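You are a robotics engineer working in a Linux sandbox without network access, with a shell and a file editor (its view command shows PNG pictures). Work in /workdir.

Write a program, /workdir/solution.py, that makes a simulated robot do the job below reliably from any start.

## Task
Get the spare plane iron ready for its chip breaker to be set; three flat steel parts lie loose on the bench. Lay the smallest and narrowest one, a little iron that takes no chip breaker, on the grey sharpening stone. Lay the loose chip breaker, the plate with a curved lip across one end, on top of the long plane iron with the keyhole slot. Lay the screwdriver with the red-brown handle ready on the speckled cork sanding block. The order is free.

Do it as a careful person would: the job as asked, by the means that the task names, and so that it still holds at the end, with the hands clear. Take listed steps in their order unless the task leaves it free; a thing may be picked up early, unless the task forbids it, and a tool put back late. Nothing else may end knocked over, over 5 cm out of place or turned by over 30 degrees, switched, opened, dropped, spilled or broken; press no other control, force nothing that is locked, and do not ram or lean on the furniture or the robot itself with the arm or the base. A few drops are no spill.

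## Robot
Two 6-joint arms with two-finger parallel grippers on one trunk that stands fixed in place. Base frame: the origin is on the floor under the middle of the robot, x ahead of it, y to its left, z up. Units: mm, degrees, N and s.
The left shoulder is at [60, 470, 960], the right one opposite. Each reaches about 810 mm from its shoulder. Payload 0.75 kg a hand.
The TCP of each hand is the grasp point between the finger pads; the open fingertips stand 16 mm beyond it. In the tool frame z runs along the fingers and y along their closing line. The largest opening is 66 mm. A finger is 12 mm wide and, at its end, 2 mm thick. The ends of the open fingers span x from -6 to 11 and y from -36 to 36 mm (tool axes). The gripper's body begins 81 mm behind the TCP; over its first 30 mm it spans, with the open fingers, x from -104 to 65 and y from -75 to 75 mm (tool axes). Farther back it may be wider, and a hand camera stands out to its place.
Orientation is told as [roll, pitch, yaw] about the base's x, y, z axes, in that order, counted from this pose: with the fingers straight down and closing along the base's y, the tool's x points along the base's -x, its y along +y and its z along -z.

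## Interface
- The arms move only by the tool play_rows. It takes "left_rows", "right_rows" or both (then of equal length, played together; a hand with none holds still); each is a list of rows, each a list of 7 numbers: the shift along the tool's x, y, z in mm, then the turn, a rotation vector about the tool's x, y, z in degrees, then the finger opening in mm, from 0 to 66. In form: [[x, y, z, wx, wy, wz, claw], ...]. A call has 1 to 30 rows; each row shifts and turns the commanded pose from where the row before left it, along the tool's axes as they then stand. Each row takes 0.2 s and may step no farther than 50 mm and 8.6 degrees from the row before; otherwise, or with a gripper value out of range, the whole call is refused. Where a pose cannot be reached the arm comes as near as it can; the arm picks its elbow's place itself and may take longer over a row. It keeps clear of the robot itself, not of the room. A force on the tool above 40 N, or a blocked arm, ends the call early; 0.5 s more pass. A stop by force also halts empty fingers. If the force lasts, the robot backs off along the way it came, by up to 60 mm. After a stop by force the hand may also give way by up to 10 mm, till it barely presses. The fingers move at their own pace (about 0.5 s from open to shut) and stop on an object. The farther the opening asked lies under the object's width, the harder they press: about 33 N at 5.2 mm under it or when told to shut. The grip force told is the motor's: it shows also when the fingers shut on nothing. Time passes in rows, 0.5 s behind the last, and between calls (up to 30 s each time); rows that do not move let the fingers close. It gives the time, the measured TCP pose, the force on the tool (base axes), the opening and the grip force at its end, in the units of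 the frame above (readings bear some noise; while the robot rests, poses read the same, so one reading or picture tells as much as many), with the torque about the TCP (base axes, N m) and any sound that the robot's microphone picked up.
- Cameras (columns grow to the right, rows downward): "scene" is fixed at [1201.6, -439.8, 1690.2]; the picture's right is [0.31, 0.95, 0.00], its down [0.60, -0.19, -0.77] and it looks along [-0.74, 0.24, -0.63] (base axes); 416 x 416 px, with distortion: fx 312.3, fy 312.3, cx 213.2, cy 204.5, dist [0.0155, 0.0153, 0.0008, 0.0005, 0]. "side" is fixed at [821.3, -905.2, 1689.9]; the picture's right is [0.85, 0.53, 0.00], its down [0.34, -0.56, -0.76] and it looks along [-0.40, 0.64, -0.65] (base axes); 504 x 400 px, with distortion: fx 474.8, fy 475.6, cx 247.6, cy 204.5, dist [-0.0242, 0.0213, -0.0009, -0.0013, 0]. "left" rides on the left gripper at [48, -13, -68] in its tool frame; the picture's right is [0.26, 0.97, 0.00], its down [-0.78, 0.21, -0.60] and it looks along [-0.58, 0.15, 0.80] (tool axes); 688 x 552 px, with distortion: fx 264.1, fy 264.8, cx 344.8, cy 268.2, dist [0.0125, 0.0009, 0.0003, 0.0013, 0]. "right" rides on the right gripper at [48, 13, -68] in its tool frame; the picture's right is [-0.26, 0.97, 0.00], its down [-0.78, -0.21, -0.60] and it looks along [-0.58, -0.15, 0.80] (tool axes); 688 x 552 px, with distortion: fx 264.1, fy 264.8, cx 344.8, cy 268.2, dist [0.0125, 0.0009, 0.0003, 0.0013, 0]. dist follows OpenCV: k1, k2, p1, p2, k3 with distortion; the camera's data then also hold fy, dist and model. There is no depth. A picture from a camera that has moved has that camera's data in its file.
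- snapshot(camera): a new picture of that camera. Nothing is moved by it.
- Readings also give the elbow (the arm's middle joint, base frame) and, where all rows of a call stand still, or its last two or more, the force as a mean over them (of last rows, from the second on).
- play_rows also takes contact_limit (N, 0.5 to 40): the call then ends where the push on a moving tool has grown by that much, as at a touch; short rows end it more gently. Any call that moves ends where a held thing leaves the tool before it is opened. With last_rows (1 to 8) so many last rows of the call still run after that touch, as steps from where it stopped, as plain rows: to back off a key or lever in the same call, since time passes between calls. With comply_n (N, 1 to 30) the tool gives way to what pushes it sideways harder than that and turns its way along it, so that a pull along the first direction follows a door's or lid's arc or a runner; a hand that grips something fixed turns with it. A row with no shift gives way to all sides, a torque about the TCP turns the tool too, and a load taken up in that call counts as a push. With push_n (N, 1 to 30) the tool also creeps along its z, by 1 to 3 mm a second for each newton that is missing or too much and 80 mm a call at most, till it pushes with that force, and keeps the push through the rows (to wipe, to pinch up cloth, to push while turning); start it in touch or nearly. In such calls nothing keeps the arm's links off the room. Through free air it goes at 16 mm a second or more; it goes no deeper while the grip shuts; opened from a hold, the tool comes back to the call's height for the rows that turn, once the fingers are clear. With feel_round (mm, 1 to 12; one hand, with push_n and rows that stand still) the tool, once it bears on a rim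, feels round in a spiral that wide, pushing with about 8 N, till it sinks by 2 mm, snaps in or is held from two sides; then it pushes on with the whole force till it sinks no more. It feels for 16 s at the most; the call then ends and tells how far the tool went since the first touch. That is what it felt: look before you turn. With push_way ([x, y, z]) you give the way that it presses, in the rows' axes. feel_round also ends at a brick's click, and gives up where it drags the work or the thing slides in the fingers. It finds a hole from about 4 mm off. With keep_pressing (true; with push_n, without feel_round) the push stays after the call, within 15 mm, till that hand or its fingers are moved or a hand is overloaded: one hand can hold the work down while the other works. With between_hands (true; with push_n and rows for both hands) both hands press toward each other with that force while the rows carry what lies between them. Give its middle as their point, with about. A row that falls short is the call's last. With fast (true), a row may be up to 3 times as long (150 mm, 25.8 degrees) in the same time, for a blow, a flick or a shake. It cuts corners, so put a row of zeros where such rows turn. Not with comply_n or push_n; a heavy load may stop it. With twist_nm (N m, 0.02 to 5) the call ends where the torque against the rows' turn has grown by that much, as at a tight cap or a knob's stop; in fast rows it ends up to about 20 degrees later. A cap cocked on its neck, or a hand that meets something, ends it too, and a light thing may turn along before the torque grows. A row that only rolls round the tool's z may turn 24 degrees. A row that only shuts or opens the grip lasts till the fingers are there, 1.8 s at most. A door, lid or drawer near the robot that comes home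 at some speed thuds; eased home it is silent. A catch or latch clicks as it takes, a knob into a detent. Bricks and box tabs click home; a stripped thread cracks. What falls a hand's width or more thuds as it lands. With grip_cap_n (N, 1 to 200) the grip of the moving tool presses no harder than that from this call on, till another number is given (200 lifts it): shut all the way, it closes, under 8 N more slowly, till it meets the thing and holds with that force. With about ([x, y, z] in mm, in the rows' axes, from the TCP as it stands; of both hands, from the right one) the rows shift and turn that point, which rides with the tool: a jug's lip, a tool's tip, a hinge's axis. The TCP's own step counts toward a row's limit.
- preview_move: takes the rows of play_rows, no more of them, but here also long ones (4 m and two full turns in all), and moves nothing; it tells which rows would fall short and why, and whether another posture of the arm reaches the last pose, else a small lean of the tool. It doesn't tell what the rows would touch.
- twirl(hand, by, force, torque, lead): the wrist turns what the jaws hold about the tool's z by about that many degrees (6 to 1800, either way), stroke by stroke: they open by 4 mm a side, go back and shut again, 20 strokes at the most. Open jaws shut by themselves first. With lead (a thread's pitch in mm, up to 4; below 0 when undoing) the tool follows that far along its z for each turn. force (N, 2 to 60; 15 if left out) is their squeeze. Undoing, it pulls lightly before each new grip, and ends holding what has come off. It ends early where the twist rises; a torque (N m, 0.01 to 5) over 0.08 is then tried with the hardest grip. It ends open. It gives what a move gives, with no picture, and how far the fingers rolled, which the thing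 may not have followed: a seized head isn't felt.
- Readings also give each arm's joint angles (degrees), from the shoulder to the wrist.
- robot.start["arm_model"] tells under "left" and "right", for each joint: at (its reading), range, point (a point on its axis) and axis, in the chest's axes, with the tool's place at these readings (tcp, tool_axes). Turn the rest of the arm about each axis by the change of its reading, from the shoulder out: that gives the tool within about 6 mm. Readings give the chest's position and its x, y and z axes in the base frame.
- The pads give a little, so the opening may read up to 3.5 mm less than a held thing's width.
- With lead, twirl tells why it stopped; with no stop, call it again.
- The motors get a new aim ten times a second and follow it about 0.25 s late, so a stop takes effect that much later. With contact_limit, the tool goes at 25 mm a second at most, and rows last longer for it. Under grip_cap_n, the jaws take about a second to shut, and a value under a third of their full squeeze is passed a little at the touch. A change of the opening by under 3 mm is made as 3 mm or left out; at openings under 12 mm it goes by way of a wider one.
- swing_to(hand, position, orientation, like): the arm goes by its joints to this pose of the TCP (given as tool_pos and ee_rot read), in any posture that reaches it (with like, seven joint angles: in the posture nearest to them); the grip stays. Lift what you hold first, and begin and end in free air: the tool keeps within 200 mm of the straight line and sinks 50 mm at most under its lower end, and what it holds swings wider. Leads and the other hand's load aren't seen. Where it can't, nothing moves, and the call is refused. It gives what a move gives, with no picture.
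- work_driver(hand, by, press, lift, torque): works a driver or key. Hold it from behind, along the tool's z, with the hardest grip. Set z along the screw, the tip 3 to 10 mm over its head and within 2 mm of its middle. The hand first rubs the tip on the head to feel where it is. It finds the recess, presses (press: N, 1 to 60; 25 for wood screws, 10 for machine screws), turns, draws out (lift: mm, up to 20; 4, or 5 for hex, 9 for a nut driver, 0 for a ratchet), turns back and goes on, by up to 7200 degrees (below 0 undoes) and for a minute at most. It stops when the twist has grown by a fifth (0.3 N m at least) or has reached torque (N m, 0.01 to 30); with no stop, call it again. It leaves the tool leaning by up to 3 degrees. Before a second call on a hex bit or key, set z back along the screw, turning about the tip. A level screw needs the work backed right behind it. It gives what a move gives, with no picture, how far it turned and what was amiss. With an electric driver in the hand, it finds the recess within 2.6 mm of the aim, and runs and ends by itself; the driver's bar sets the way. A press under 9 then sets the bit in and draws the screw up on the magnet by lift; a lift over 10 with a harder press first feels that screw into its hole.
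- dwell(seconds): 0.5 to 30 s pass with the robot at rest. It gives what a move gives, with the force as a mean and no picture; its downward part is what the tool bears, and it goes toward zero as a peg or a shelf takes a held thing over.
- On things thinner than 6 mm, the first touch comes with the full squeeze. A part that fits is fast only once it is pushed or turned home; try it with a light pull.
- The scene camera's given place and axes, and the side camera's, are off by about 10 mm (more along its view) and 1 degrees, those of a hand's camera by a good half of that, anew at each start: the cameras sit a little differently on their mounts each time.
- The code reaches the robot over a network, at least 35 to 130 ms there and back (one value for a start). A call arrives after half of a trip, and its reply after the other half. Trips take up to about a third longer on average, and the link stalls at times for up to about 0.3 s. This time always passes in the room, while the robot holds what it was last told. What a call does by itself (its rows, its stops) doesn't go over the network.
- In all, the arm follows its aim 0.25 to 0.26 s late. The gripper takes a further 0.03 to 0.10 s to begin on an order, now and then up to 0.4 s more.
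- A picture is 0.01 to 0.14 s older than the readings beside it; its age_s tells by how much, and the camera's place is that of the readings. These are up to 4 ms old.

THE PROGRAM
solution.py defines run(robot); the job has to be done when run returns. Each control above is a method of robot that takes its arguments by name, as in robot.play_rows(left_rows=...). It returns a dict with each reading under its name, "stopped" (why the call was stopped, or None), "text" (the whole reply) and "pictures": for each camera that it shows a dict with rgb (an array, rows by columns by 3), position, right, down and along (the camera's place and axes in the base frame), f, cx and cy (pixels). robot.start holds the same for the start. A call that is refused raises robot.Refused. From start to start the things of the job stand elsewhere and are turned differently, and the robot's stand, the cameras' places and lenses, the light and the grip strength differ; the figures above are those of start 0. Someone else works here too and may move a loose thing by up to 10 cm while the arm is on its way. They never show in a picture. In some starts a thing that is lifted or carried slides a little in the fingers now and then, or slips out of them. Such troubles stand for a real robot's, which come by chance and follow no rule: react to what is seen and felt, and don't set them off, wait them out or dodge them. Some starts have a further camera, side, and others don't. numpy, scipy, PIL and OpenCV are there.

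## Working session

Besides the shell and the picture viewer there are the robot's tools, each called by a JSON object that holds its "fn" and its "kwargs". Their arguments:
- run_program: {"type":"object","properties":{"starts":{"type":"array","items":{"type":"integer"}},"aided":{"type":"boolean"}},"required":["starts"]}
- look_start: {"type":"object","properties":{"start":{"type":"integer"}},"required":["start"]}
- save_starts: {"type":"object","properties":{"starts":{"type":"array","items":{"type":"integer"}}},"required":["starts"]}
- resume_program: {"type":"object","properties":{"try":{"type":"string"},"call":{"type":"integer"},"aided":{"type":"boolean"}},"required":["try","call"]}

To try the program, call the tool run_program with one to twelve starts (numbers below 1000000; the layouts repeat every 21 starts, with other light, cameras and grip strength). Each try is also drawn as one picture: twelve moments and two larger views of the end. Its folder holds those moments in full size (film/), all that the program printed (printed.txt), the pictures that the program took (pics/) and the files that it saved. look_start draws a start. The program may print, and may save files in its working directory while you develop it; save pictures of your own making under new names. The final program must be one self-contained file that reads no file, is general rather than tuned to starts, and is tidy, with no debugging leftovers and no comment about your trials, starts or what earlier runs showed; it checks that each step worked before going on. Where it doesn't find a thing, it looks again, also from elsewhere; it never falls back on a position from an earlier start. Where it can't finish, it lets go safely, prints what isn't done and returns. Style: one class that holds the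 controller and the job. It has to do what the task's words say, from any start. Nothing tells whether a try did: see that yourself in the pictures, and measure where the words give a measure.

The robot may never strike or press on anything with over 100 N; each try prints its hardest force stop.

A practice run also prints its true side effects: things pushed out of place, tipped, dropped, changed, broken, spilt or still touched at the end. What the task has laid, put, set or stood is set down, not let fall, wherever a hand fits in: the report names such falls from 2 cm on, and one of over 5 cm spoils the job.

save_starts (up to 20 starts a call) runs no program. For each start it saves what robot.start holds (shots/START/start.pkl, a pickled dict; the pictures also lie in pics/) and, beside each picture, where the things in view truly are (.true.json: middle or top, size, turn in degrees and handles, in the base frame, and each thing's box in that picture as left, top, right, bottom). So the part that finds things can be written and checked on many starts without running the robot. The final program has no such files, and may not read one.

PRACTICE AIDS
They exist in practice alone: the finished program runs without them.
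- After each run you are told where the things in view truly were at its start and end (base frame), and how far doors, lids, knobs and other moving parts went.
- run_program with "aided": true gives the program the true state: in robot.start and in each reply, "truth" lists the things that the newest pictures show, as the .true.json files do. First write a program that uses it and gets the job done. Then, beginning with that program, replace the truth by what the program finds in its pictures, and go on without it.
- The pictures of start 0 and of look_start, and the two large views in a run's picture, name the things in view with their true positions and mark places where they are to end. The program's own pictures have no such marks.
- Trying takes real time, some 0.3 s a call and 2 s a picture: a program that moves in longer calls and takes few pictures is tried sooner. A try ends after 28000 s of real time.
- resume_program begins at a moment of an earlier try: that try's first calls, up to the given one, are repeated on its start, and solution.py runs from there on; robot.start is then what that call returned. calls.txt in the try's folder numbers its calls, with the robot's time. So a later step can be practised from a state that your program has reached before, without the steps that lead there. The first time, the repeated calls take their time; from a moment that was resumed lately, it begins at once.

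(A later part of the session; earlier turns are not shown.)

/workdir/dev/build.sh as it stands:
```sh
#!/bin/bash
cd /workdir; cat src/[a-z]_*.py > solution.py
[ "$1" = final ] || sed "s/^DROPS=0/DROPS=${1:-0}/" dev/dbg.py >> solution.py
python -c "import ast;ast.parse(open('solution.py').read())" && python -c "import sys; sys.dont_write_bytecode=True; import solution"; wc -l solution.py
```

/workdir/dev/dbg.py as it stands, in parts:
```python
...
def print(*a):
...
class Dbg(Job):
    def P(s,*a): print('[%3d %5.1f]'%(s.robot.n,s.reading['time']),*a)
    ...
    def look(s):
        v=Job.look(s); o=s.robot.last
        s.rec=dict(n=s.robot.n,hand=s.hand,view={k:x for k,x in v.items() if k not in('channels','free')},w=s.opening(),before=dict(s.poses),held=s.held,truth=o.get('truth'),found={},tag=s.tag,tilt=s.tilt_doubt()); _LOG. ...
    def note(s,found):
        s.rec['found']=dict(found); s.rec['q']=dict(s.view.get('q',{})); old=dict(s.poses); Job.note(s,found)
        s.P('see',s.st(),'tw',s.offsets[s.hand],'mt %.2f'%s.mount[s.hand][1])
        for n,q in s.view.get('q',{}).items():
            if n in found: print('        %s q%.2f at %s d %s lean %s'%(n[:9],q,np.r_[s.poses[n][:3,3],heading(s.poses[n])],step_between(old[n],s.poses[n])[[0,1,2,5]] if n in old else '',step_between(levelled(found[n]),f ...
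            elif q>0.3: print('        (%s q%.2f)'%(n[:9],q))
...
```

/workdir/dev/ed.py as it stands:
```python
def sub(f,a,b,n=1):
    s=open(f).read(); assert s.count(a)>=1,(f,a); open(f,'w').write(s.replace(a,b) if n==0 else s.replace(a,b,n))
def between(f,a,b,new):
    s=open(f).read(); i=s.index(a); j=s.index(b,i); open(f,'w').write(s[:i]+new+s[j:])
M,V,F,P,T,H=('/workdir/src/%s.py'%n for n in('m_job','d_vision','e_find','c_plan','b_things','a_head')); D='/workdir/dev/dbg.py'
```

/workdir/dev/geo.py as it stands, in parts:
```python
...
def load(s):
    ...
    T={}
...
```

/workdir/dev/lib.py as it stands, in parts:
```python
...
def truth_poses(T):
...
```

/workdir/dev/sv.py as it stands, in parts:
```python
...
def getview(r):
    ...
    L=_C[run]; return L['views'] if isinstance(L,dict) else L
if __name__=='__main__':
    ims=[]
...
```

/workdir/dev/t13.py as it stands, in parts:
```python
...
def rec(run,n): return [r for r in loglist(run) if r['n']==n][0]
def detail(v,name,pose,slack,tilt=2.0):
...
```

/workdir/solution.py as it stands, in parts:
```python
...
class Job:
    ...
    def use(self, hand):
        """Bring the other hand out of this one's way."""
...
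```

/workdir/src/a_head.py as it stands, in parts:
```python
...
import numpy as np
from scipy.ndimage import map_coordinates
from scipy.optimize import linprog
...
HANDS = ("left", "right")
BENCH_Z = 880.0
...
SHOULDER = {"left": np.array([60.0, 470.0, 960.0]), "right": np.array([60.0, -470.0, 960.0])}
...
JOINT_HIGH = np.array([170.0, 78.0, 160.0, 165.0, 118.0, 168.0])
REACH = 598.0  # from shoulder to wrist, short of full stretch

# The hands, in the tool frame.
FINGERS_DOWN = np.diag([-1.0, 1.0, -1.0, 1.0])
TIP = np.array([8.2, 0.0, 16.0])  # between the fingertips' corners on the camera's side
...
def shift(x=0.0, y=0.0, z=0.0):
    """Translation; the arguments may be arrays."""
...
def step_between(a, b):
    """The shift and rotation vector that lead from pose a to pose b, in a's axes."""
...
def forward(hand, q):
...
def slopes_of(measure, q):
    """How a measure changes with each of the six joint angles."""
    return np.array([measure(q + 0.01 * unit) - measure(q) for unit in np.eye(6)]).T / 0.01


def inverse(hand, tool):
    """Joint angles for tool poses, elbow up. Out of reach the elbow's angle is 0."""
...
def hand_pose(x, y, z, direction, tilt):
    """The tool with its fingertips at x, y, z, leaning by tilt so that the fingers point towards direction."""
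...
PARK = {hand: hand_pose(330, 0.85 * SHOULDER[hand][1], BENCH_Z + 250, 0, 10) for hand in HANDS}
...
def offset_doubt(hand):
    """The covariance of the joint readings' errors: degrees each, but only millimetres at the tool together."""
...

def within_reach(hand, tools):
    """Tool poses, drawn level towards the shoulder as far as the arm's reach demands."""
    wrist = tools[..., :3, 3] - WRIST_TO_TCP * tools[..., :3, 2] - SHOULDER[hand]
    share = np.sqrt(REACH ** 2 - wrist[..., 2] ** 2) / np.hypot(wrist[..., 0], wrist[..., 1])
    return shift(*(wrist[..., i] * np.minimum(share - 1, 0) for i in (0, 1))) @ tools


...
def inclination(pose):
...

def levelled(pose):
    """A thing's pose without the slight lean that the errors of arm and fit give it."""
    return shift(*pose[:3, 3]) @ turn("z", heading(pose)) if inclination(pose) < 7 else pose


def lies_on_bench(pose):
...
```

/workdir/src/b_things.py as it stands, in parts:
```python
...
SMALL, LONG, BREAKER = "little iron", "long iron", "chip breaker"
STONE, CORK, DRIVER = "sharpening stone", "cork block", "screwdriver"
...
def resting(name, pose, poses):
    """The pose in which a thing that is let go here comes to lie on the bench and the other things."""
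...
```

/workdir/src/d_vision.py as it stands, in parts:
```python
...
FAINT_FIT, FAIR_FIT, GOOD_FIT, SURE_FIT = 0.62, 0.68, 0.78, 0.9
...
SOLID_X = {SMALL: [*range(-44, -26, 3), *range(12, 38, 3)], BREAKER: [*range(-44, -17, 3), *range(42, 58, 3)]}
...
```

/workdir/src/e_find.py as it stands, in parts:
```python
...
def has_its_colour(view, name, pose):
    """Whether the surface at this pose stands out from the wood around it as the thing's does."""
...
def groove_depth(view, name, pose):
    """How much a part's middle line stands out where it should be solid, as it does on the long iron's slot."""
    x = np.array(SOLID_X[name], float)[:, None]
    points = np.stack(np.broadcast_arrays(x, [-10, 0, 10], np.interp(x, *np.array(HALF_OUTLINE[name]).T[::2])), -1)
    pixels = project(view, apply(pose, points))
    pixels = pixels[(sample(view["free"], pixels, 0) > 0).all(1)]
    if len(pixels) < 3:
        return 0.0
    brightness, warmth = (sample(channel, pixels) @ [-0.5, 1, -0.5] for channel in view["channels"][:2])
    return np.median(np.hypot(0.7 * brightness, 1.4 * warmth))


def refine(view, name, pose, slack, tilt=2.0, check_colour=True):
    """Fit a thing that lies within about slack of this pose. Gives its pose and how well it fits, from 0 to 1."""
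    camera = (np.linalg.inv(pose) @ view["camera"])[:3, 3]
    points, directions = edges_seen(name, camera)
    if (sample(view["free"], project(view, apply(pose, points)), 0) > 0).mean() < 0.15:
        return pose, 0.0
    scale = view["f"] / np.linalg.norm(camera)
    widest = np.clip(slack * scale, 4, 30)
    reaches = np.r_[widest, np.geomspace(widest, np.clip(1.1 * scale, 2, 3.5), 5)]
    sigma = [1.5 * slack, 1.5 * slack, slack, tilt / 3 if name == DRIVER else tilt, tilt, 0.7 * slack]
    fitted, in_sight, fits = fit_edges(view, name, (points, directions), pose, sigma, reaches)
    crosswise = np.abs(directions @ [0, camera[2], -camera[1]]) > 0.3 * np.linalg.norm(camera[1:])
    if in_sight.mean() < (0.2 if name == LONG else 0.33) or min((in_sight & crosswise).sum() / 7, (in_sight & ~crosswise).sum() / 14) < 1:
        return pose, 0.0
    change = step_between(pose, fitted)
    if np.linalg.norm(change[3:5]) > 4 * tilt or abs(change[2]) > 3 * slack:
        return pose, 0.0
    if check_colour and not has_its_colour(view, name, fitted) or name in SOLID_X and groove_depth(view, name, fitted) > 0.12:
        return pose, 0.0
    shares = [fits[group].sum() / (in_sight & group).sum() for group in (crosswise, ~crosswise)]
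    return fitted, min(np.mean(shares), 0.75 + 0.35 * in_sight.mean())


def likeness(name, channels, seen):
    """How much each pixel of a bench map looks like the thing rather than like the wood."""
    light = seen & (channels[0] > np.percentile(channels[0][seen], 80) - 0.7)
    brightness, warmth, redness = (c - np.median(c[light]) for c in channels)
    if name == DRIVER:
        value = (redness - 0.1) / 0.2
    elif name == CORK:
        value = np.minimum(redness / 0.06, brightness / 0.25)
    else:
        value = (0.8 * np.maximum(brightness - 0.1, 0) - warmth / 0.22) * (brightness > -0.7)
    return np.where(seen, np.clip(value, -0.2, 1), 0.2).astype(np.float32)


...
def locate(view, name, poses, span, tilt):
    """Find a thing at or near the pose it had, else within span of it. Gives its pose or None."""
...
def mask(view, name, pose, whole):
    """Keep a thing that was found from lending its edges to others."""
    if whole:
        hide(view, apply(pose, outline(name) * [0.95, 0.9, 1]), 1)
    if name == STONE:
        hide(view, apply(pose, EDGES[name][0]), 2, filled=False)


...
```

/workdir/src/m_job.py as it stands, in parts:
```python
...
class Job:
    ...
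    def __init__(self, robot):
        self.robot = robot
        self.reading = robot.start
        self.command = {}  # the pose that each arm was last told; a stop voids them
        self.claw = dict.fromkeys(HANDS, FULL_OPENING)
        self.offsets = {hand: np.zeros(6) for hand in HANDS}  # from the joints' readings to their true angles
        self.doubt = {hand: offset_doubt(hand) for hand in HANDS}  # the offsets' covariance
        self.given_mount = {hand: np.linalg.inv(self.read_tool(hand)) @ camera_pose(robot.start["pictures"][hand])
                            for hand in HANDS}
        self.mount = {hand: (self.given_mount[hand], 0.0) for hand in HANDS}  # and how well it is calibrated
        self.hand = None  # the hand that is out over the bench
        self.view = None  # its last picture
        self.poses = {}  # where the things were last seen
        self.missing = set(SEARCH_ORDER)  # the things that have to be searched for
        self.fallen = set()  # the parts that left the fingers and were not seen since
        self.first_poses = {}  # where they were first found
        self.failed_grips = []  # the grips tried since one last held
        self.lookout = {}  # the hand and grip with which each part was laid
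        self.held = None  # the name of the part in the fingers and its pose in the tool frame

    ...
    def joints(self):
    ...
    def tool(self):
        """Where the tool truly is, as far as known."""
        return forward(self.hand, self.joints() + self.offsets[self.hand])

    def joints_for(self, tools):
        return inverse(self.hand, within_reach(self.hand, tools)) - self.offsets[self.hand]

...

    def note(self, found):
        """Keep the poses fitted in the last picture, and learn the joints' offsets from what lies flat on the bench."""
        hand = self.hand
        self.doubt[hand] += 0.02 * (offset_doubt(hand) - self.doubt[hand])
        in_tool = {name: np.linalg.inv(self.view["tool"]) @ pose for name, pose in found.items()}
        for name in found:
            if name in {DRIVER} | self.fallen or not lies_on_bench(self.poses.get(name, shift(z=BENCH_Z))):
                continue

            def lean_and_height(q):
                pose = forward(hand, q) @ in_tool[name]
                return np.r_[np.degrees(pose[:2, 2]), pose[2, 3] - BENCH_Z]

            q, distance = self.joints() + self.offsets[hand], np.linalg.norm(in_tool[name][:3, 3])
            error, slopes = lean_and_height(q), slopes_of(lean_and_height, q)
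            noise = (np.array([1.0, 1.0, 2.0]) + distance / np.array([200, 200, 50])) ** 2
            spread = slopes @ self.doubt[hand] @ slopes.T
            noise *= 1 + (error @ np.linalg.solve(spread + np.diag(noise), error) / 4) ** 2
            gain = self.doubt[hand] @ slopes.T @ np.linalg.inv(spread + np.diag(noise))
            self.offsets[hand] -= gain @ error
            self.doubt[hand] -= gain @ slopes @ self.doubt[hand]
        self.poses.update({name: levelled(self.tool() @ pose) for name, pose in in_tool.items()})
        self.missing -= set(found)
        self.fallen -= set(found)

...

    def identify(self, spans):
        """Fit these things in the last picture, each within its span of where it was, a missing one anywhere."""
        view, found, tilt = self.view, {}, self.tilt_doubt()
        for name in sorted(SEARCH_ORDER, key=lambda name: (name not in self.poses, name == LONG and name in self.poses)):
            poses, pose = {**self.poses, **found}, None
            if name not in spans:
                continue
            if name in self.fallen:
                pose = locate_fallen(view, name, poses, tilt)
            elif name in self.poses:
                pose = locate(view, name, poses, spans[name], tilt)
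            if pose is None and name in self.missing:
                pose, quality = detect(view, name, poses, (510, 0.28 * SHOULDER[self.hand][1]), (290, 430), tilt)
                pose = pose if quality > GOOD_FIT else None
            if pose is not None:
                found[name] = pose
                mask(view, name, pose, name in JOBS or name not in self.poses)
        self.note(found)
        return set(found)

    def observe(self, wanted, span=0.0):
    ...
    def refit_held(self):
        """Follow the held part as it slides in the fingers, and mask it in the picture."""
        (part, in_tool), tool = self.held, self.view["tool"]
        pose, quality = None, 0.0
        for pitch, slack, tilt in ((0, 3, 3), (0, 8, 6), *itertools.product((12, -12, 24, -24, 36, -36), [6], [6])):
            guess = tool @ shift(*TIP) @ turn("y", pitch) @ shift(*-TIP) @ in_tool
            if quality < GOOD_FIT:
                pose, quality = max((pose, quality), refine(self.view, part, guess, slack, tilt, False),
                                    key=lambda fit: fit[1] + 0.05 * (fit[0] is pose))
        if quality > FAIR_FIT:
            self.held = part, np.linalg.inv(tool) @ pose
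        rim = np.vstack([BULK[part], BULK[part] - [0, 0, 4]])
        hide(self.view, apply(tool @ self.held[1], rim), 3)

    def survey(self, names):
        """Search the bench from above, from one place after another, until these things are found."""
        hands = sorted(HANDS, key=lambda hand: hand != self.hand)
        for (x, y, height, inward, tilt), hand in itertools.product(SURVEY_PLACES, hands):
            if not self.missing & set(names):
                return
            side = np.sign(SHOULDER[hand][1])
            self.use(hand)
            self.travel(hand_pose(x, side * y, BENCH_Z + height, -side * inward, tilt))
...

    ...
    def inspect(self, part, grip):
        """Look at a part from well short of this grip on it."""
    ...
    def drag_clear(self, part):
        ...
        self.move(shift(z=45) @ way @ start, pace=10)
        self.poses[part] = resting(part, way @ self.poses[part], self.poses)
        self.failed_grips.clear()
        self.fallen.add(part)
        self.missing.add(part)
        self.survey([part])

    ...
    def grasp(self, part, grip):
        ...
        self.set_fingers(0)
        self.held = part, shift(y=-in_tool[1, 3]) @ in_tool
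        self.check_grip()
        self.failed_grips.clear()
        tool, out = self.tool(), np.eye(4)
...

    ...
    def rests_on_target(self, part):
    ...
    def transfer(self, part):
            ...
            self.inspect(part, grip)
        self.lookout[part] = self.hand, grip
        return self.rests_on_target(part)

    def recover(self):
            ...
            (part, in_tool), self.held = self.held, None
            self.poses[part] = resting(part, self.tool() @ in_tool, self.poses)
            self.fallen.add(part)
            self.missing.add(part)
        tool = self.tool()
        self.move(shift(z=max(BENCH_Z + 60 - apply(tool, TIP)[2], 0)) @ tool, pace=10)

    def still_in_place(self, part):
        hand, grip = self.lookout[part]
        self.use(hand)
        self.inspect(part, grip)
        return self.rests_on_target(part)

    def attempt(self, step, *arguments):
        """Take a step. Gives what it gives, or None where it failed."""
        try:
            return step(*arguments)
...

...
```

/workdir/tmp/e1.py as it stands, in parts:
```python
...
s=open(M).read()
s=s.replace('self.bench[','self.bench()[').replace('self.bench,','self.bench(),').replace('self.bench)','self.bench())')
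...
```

View /workdir/tmp/m2.png

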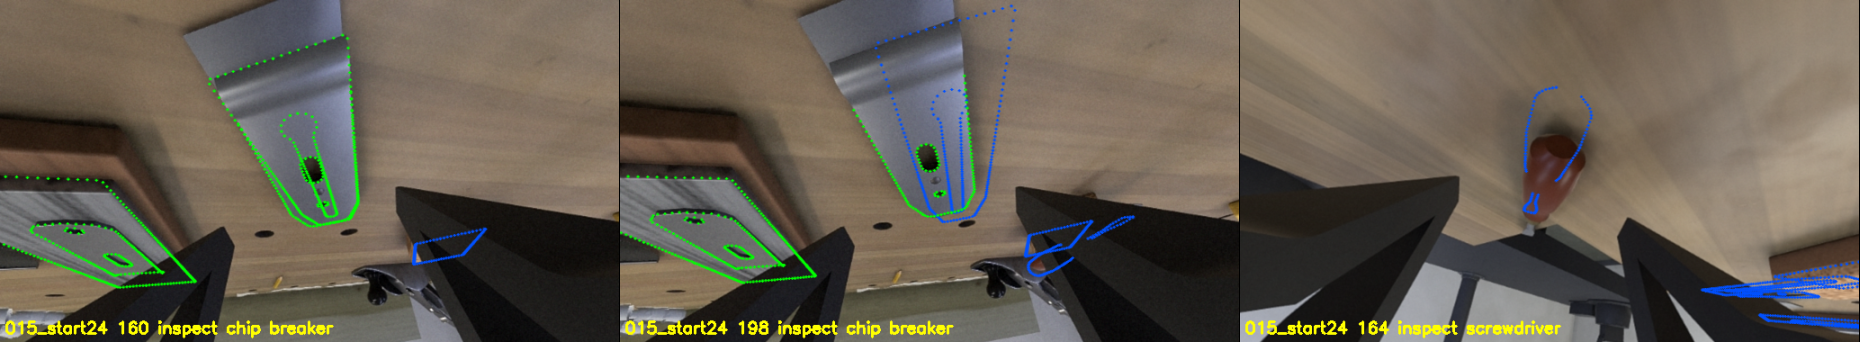

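```bash
cd /workdir/dev; cat > t20.py <<'E'
# extract sightings from logs
from sv import *
import sv,os
out=pickle.load(open('../tmp/sight.pkl','rb')) if os.path.exists('../tmp/sight.pkl') else {}
for f in sorted(glob.glob('/workdir/runs/01[0-9]_start*/log.pkl')):
    run=f.split('/')[3]
    if run in out or run[:3] in('013','014'): continue
    L=pickle.load(open(f,'rb'))
    if not isinstance(L,dict): continue
    S=[]
    for r in L['views']:
        ms=[m for m in L['moves'] if m['n']<r['n'] and m['hand']==r['hand']]
        if not ms or ms[-1]['stop']: continue
        T=np.linalg.inv(r['view']['tool'])
        S.append(dict(n=r['n'],hand=r['hand'],q=ms[-1]['q'],found={k:T@p for k,p in r['found'].items()},held=r['held'] and r['held'][0],tool=r['view']['tool'],before=r['before'],truth=r['truth'] and truth_poses(r['truth']),qual=r.get('q',{})))
    out[run]=S
pickle.dump(out,open('../tmp/sight.pkl','wb')); print(len(out),sum(map(len,out.values())))
E
python t20.py
cat > t21.py <<'E'
from lib import *
from scipy.linalg import block_diag
D=pickle.load(open('../tmp/sight.pkl','rb'))
def run(S,use=True,fade=0.02,nxy=(2.0,40),nh=(0.7,300),prior=None):
    P0=block_diag(*[(prior or offset_doubt)(h) for h in HANDS]); P=P0.copy(); off=np.zeros(12); sight={}; res=[]; last={}
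    def seen(s,o): h,q,t=s; i=6*HANDS.index(h); return forward(h,q+o[i:i+6])@t
    for r in S:
        if r['held']: sight.pop(r['held'],None); last.pop(r['held'],None)
        P+=fade*(P0-P)
        for name,t in r['found'].items():
            new=(r['hand'],r['q'],t); p=seen(new,off)
            if name in sight:
                old=seen(sight[name],off) if use else last[name]
                e=step_between(levelled(old),levelled(p)); far=np.linalg.norm(sight[name][1]-r['q'])>8
                if abs(e[5])<20 and np.hypot(*e[:2])<60 and (far or sight[name][0]!=r['hand']): res.append((sight[name][0]!=r['hand'],np.hypot(*e[:2]),abs(e[5]),np.linalg.norm(t[:3,3]),inclination(p) if name!=DRIVER else np.nan,abs(p[2,3]-880) if name in(LONG,CORK,STONE) else np.nan))
        for name,t in r['found'].items():
            new=(r['hand'],r['q'],t); d=np.linalg.norm(t[:3,3]); meas=[]
            if name!=DRIVER and lies_on_bench(r['before'].get(name,shift(z=880))):
                meas.append((lambda o:(lambda p:np.r_[np.degrees(p[:2,2]),p[2,3]-880])(seen(new,o)),(np.array([1,1,2.])+d/np.array([200,200,50]))**2))
            if use and name in sight:
                d2=np.hypot(d,np.linalg.norm(sight[name][2][:3,3]))
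                meas.append((lambda o:step_between(seen(sight[name],o),seen(new,o))[[0,1,5]],np.array([nxy[0]+d2/nxy[1]]*2+[nh[0]+d2/nh[1]])**2))
            for f,noise in meas:
                e=f(off); J=np.array([f(off+0.01*u)-e for u in np.eye(12)]).T/0.01; Sx=J@P@J.T
                noise=noise*(1+(e@np.linalg.solve(Sx+np.diag(noise),e)/4)**2)
                K=P@J.T@np.linalg.inv(Sx+np.diag(noise)); off=off-K@e; P=P-K@J@P
        for name,t in r['found'].items(): sight[name]=(r['hand'],r['q'],t); last[name]=seen(sight[name],off)
    return res
def report(tag,**k):
    R=np.array([x for run_,S in D.items() if run_[:3]!='010' for x in run(S,**k)],float); near=R[:,3]<200
    print(tag,*['| %s n%d xy %s hd %s'%(n,m.sum(),np.percentile(R[m,1],[50,90,98]).round(1),np.percentile(R[m,2],[50,90]).round(1)) for n,m in(('other',(R[:,0]==1)&near),('same',(R[:,0]==0)&near))],'| lean',np.nanpercentile(R[near,4],[50,90]).round(2),'z',np.nanpercentile(R[near,5],[50,90]).round(1))
if __name__=='__main__':
    report('old',use=False); report('new'); report('new2',nxy=(3,25),nh=(1,200))
E
time python t21.py
```

```text
25 1496
old | other n147 xy [ 9.3 19.1 28.6] hd [1.8 4.6] | same n595 xy [ 2.5 11.  20.5] hd [0.2 1.1] | lean [0.5  1.33] z [1.5 5. ]
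new | other n147 xy [ 5.  13.7 23.4] hd [0.6 2.2] | same n595 xy [ 1.8  9.5 14.2] hd [0.2 0.9] | lean [0.5 1.2] z [1.4 4.2]
new2 | other n147 xy [ 5.6 14.9 25.4] hd [0.7 2.4] | same n595 xy [ 2.   9.7 14.8] hd [0.2 0.9] | lean [0.49 1.19] z [1.4 4.3]
real	0m19.571s
user	0m19.489s
sys	0m0.091s
```

```bash
cd /workdir/dev; cat > t22.py <<'E'
from t21 import *
def mk(mm,deg):
    def f(hand):
        q = inverse(hand, hand_pose(500, 0.4 * SHOULDER[hand][1], BENCH_Z + 60, 0, 15))
        slopes = slopes_of(lambda q: forward(hand, q)[:3, 3], q) / mm
        return np.linalg.inv(np.diag(np.array(deg) ** -2.) + slopes.T @ slopes)
    return f
d=[1.0, 0.7, 1.2, 2.2, 2.0, 2.5]
report('a',nxy=(1,70),nh=(.5,400)); report('b',prior=mk(10,d)); report('c',prior=mk(10,[1.5,1,1.5,3,2.5,3]),nxy=(1,70),nh=(.5,400)); report('d',fade=0.005,nxy=(1,70),nh=(.5,400)); report('e',fade=0.05,nxy=(1,70),nh=(.5,400))
E
time python t22.py
```

```text
a | other n147 xy [ 4.4 12.7 22.2] hd [0.6 2.1] | same n595 xy [ 1.8  8.9 14.1] hd [0.2 0.8] | lean [0.53 1.27] z [1.4 4.2]
b | other n147 xy [ 4.9 13.2 23.5] hd [0.6 2.1] | same n595 xy [ 1.8  9.2 14.4] hd [0.2 0.8] | lean [0.49 1.19] z [1.4 4.1]
c | other n147 xy [ 4.5 12.9 21.1] hd [0.5 2.1] | same n595 xy [ 1.8  8.8 14. ] hd [0.2 0.8] | lean [0.53 1.22] z [1.4 4.3]
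d | other n147 xy [ 4.2 12.9 21.6] hd [0.6 2.1] | same n595 xy [ 1.8  9.3 14. ] hd [0.2 0.8] | lean [0.53 1.28] z [1.4 4.1]
e | other n147 xy [ 4.3 13.1 22.8] hd [0.6 2.2] | same n595 xy [ 1.9  9.  14.2] hd [0.2 0.8] | lean [0.54 1.24] z [1.4 4.1]
real	0m43.982s
user	0m43.466s
sys	0m0.115s
```

```bash
cd /workdir; cat > tmp/e4.py <<'E'
import sys; sys.path.insert(0,'/workdir/dev')
from ed import *
sub(H,'from scipy.ndimage','from scipy.linalg import block_diag\nfrom scipy.ndimage')
sub(H,'''    """How a measure changes with each of the six joint angles."""
    return np.array([measure(q + 0.01 * unit) - measure(q) for unit in np.eye(6)]).T / 0.01''','''    """How a measure changes with each of these joint angles."""
    return (np.array([measure(q + 0.01 * unit) for unit in np.eye(len(q))]) - measure(q)).T / 0.01''')
sub(H,'''REACH = 598.0  # from shoulder to wrist, short of full stretch
''','''REACH = 598.0  # from shoulder to wrist, short of full stretch
JOINTS = {"left": slice(0, 6), "right": slice(6, 12)}  # each arm's share in a vector over all joints
''')
sub(H,'''def within_reach(''','''OFFSET_DOUBT = block_diag(*map(offset_doubt, HANDS))


def sighted(sighting, offsets):
    """A thing's pose from the hand that saw it, that arm's joint readings and the pose seen in the tool frame."""
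    hand, q, in_tool = sighting
    return forward(hand, q + offsets[JOINTS[hand]]) @ in_tool


def within_reach(''')
sub(H,'''shift(*-TIP)



PARK''','''shift(*-TIP)


PARK''')
sub(M,'''        self.offsets = {hand: np.zeros(6) for hand in HANDS}  # from the joints' readings to their true angles
        self.doubt = {hand: offset_doubt(hand) for hand in HANDS}  # the offsets' covariance
''','''        self.offsets = np.zeros(12)  # from the joints' readings to their true angles
        self.doubt = OFFSET_DOUBT.copy()  # the offsets' covariance
''')
sub(M,'''        self.poses = {}  # where the things were last seen
''','''        self.sightings = {}  # how each thing was last seen, unless a hand has moved it since
        self.poses = {}  # where the things are, as far as known
''')
sub(M,'self.joints() + self.offsets[self.hand])','self.joints() + self.offsets[JOINTS[self.hand]])')
sub(M,'tools)) - self.offsets[self.hand]','tools)) - self.offsets[JOINTS[self.hand]]')
between(M,'    def note(self, found):','    def identify(self, spans):','''    def learn(self, mismatch, noise):
        """Correct the joints' offsets by a mismatch that depends on them. A gross one counts for little."""
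        error, slopes = mismatch(self.offsets), slopes_of(mismatch, self.offsets)
        spread, noise = slopes @ self.doubt @ slopes.T, np.diag(noise ** 2)
        noise *= 1 + (error @ np.linalg.solve(spread + noise, error) / 4) ** 2
        gain = self.doubt @ slopes.T @ np.linalg.inv(spread + noise)
        self.offsets -= gain @ error
        self.doubt -= gain @ slopes @ self.doubt

    def note(self, name, pose):
        """Keep a pose fitted in the last picture. The joints' offsets are learnt from things that lie flat on the
        bench and from things that were seen before."""
        old, new = self.sightings.get(name), (self.hand, self.joints(), np.linalg.inv(self.view["tool"]) @ pose)
        distance = np.linalg.norm(new[2][:3, 3])
        if name not in {DRIVER} | self.fallen and lies_on_bench(self.poses.get(name, shift(z=BENCH_Z))):
            self.learn(lambda offsets: lean_and_height(sighted(new, offsets)), [1, 1, 2] + distance / np.r_[200, 200, 50])
        if old:
            distance = np.hypot(distance, np.linalg.norm(old[2][:3, 3]))
            self.learn(lambda offsets: step_between(sighted(old, offsets), sighted(new, offsets))[[0, 1, 5]],
                       [1.5, 1.5, 0.6] + distance / np.r_[60, 60, 350])
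        self.sightings[name] = new
        self.missing.discard(name)
        self.fallen.discard(name)

    def tilt_doubt(self):
        """How far things may seem to lean in the next picture."""
        slopes = slopes_of(lambda q: np.degrees(forward(self.hand, q)[:3, 2]), self.joints())
        return np.sqrt(np.trace(slopes @ self.doubt[JOINTS[self.hand], JOINTS[self.hand]] @ slopes.T)) + 1.0

''')
sub(M,'''        self.note(found)
        return set(found)
''','''        self.update(found)
        return set(found)

    def update(self, found):
        self.doubt += 0.02 * (OFFSET_DOUBT - self.doubt)
        for name, pose in found.items():
            self.note(name, pose)
        self.poses.update({name: levelled(sighted(seen, self.offsets)) for name, seen in self.sightings.items()})
''')
sub(H,'''def levelled(pose):''','''def lean_and_height(pose):
    return np.r_[np.degrees(pose[:2, 2]), pose[2, 3] - BENCH_Z]


def levelled(pose):''')
sub(M,'''        self.held = part, shift(y=-in_tool[1, 3]) @ in_tool
''','''        self.held = part, shift(y=-in_tool[1, 3]) @ in_tool
        del self.sightings[part]
''')
sub(M,'''        self.poses[part] = resting(part, way @ self.poses[part], self.poses)
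        self.failed_grips.clear()
        self.fallen.add(part)
        self.missing.add(part)
''','''        self.lose(part, way @ self.poses[part])
        self.failed_grips.clear()
''')
sub(M,'''            self.poses[part] = resting(part, self.tool() @ in_tool, self.poses)
            self.fallen.add(part)
            self.missing.add(part)
''','''            self.lose(part, self.tool() @ in_tool)
''')
sub(M,'''    def survey(self, names):''','''    def lose(self, part, pose):
        """A part was left to itself at about this pose, and has to be searched for."""
        self.poses[part] = resting(part, pose, self.poses)
        self.sightings.pop(part, None)
        self.fallen.add(part)
        self.missing.add(part)

    def survey(self, names):''')
sub(F,'[0.95, 0.9, 1]','[1.04, 0.9, 1]')
sub(D,'def note(s,found):','def update(s,found):')
sub(D,'Job.note(s,found)','Job.update(s,found)')
sub(D,"s.offsets[s.hand]","s.offsets[JOINTS[s.hand]]")
sub(D,"tilt=s.tilt_doubt());","tilt=s.tilt_doubt(),q_read=s.joints());")
E
python tmp/e4.py; dev/build.sh 0; cd dev; cat > t23.py <<'E'
from t13 import *
r=rec('015_start20',22); v=getview(r); f,ok=detail(v,SMALL,r['before'][SMALL],5,r['tilt']); print(groove_depth(v,SMALL,f))
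for n in (160,198,200):
    r=rec('015_start24',n); v=getview(r); mask(v,BREAKER,r['found'][BREAKER],True)
    p=locate(v,LONG,{**r['before'],**r['found']},120,r['tilt']); print(n,None if p is None else step_between(r['found'][BREAKER],p))
E
python t23.py
```

```text
1424 solution.py
little iron 5 sight 0.87 cross 22/24 len 85/86 [ 0.29  0.1  -0.27  0.02  0.44 -0.03] col True
0.16652967276825534
160 [5.82 0.68 2.26 1.04 1.69 0.89]
198 None
200 [14.83 -0.3   0.7  -0.86  3.83 -0.63]
```

```bash
cd /workdir; cat > tmp/e5.py <<'E'
import sys; sys.path.insert(0,'/workdir/dev')
from ed import *
between(F,'''    if in_sight.mean() < (0.2''','def likeness(','''    groups = in_sight & crosswise, in_sight & ~crosswise
    if in_sight.mean() < (0.2 if name == LONG else 0.33) or groups[0].sum() < 7 or groups[1].sum() < 14:
        return pose, 0.0
    change = step_between(pose, fitted)
    if np.linalg.norm(change[3:5]) > 4 * tilt or abs(change[2]) > 3 * slack:
        return pose, 0.0
    quality = min(np.mean([fits[group].mean() for group in groups]), 0.75 + 0.35 * in_sight.mean())
    if slack > 5 or quality < SURE_FIT:  # a sure fit just where it was expected needs no other proof
        if check_colour and not has_its_colour(view, name, fitted) or groove_depth(view, name, fitted) > 0.12:
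            return pose, 0.0
    return fitted, quality


''')
sub(F,'''    x = np.array(SOLID_X[name], float)[:, None]
''','''    x = np.array(SOLID_X.get(name, []), float)[:, None]
''')
sub(M,'''        self.lookout = {}  # the hand and grip with which each part was laid
''','''        self.laid = {}  # the grip with which each part was laid, and how it was seen afterwards
''')
sub(M,'''        self.lookout[part] = self.hand, grip
''','''        self.laid[part] = grip, self.sightings[part]
''')
between(M,'    def still_in_place(','    def attempt(','''    def still_in_place(self, part):
        """Look at a laid part again, from where it was seen to be in place."""
        grip, sighting = self.laid[part]
        self.use(sighting[0])
        self.inspect(part, grip)
        change = step_between(sighted(sighting, self.offsets), self.poses[part])
        return np.linalg.norm(change[:3]) < 8 and abs(change[5]) < 5 or self.rests_on_target(part)

''')
E
python tmp/e5.py; dev/build.sh 2; cd dev; python t23.py
```

```text
1428 solution.py
little iron 5 sight 0.87 cross 22/24 len 85/86 [ 0.29  0.1  -0.27  0.02  0.44 -0.03] col True
0.16652967276825534
160 [5.82 0.68 2.26 1.04 1.69 0.89]
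198 None
200 [14.83 -0.3   0.7  -0.86  3.83 -0.63]
```

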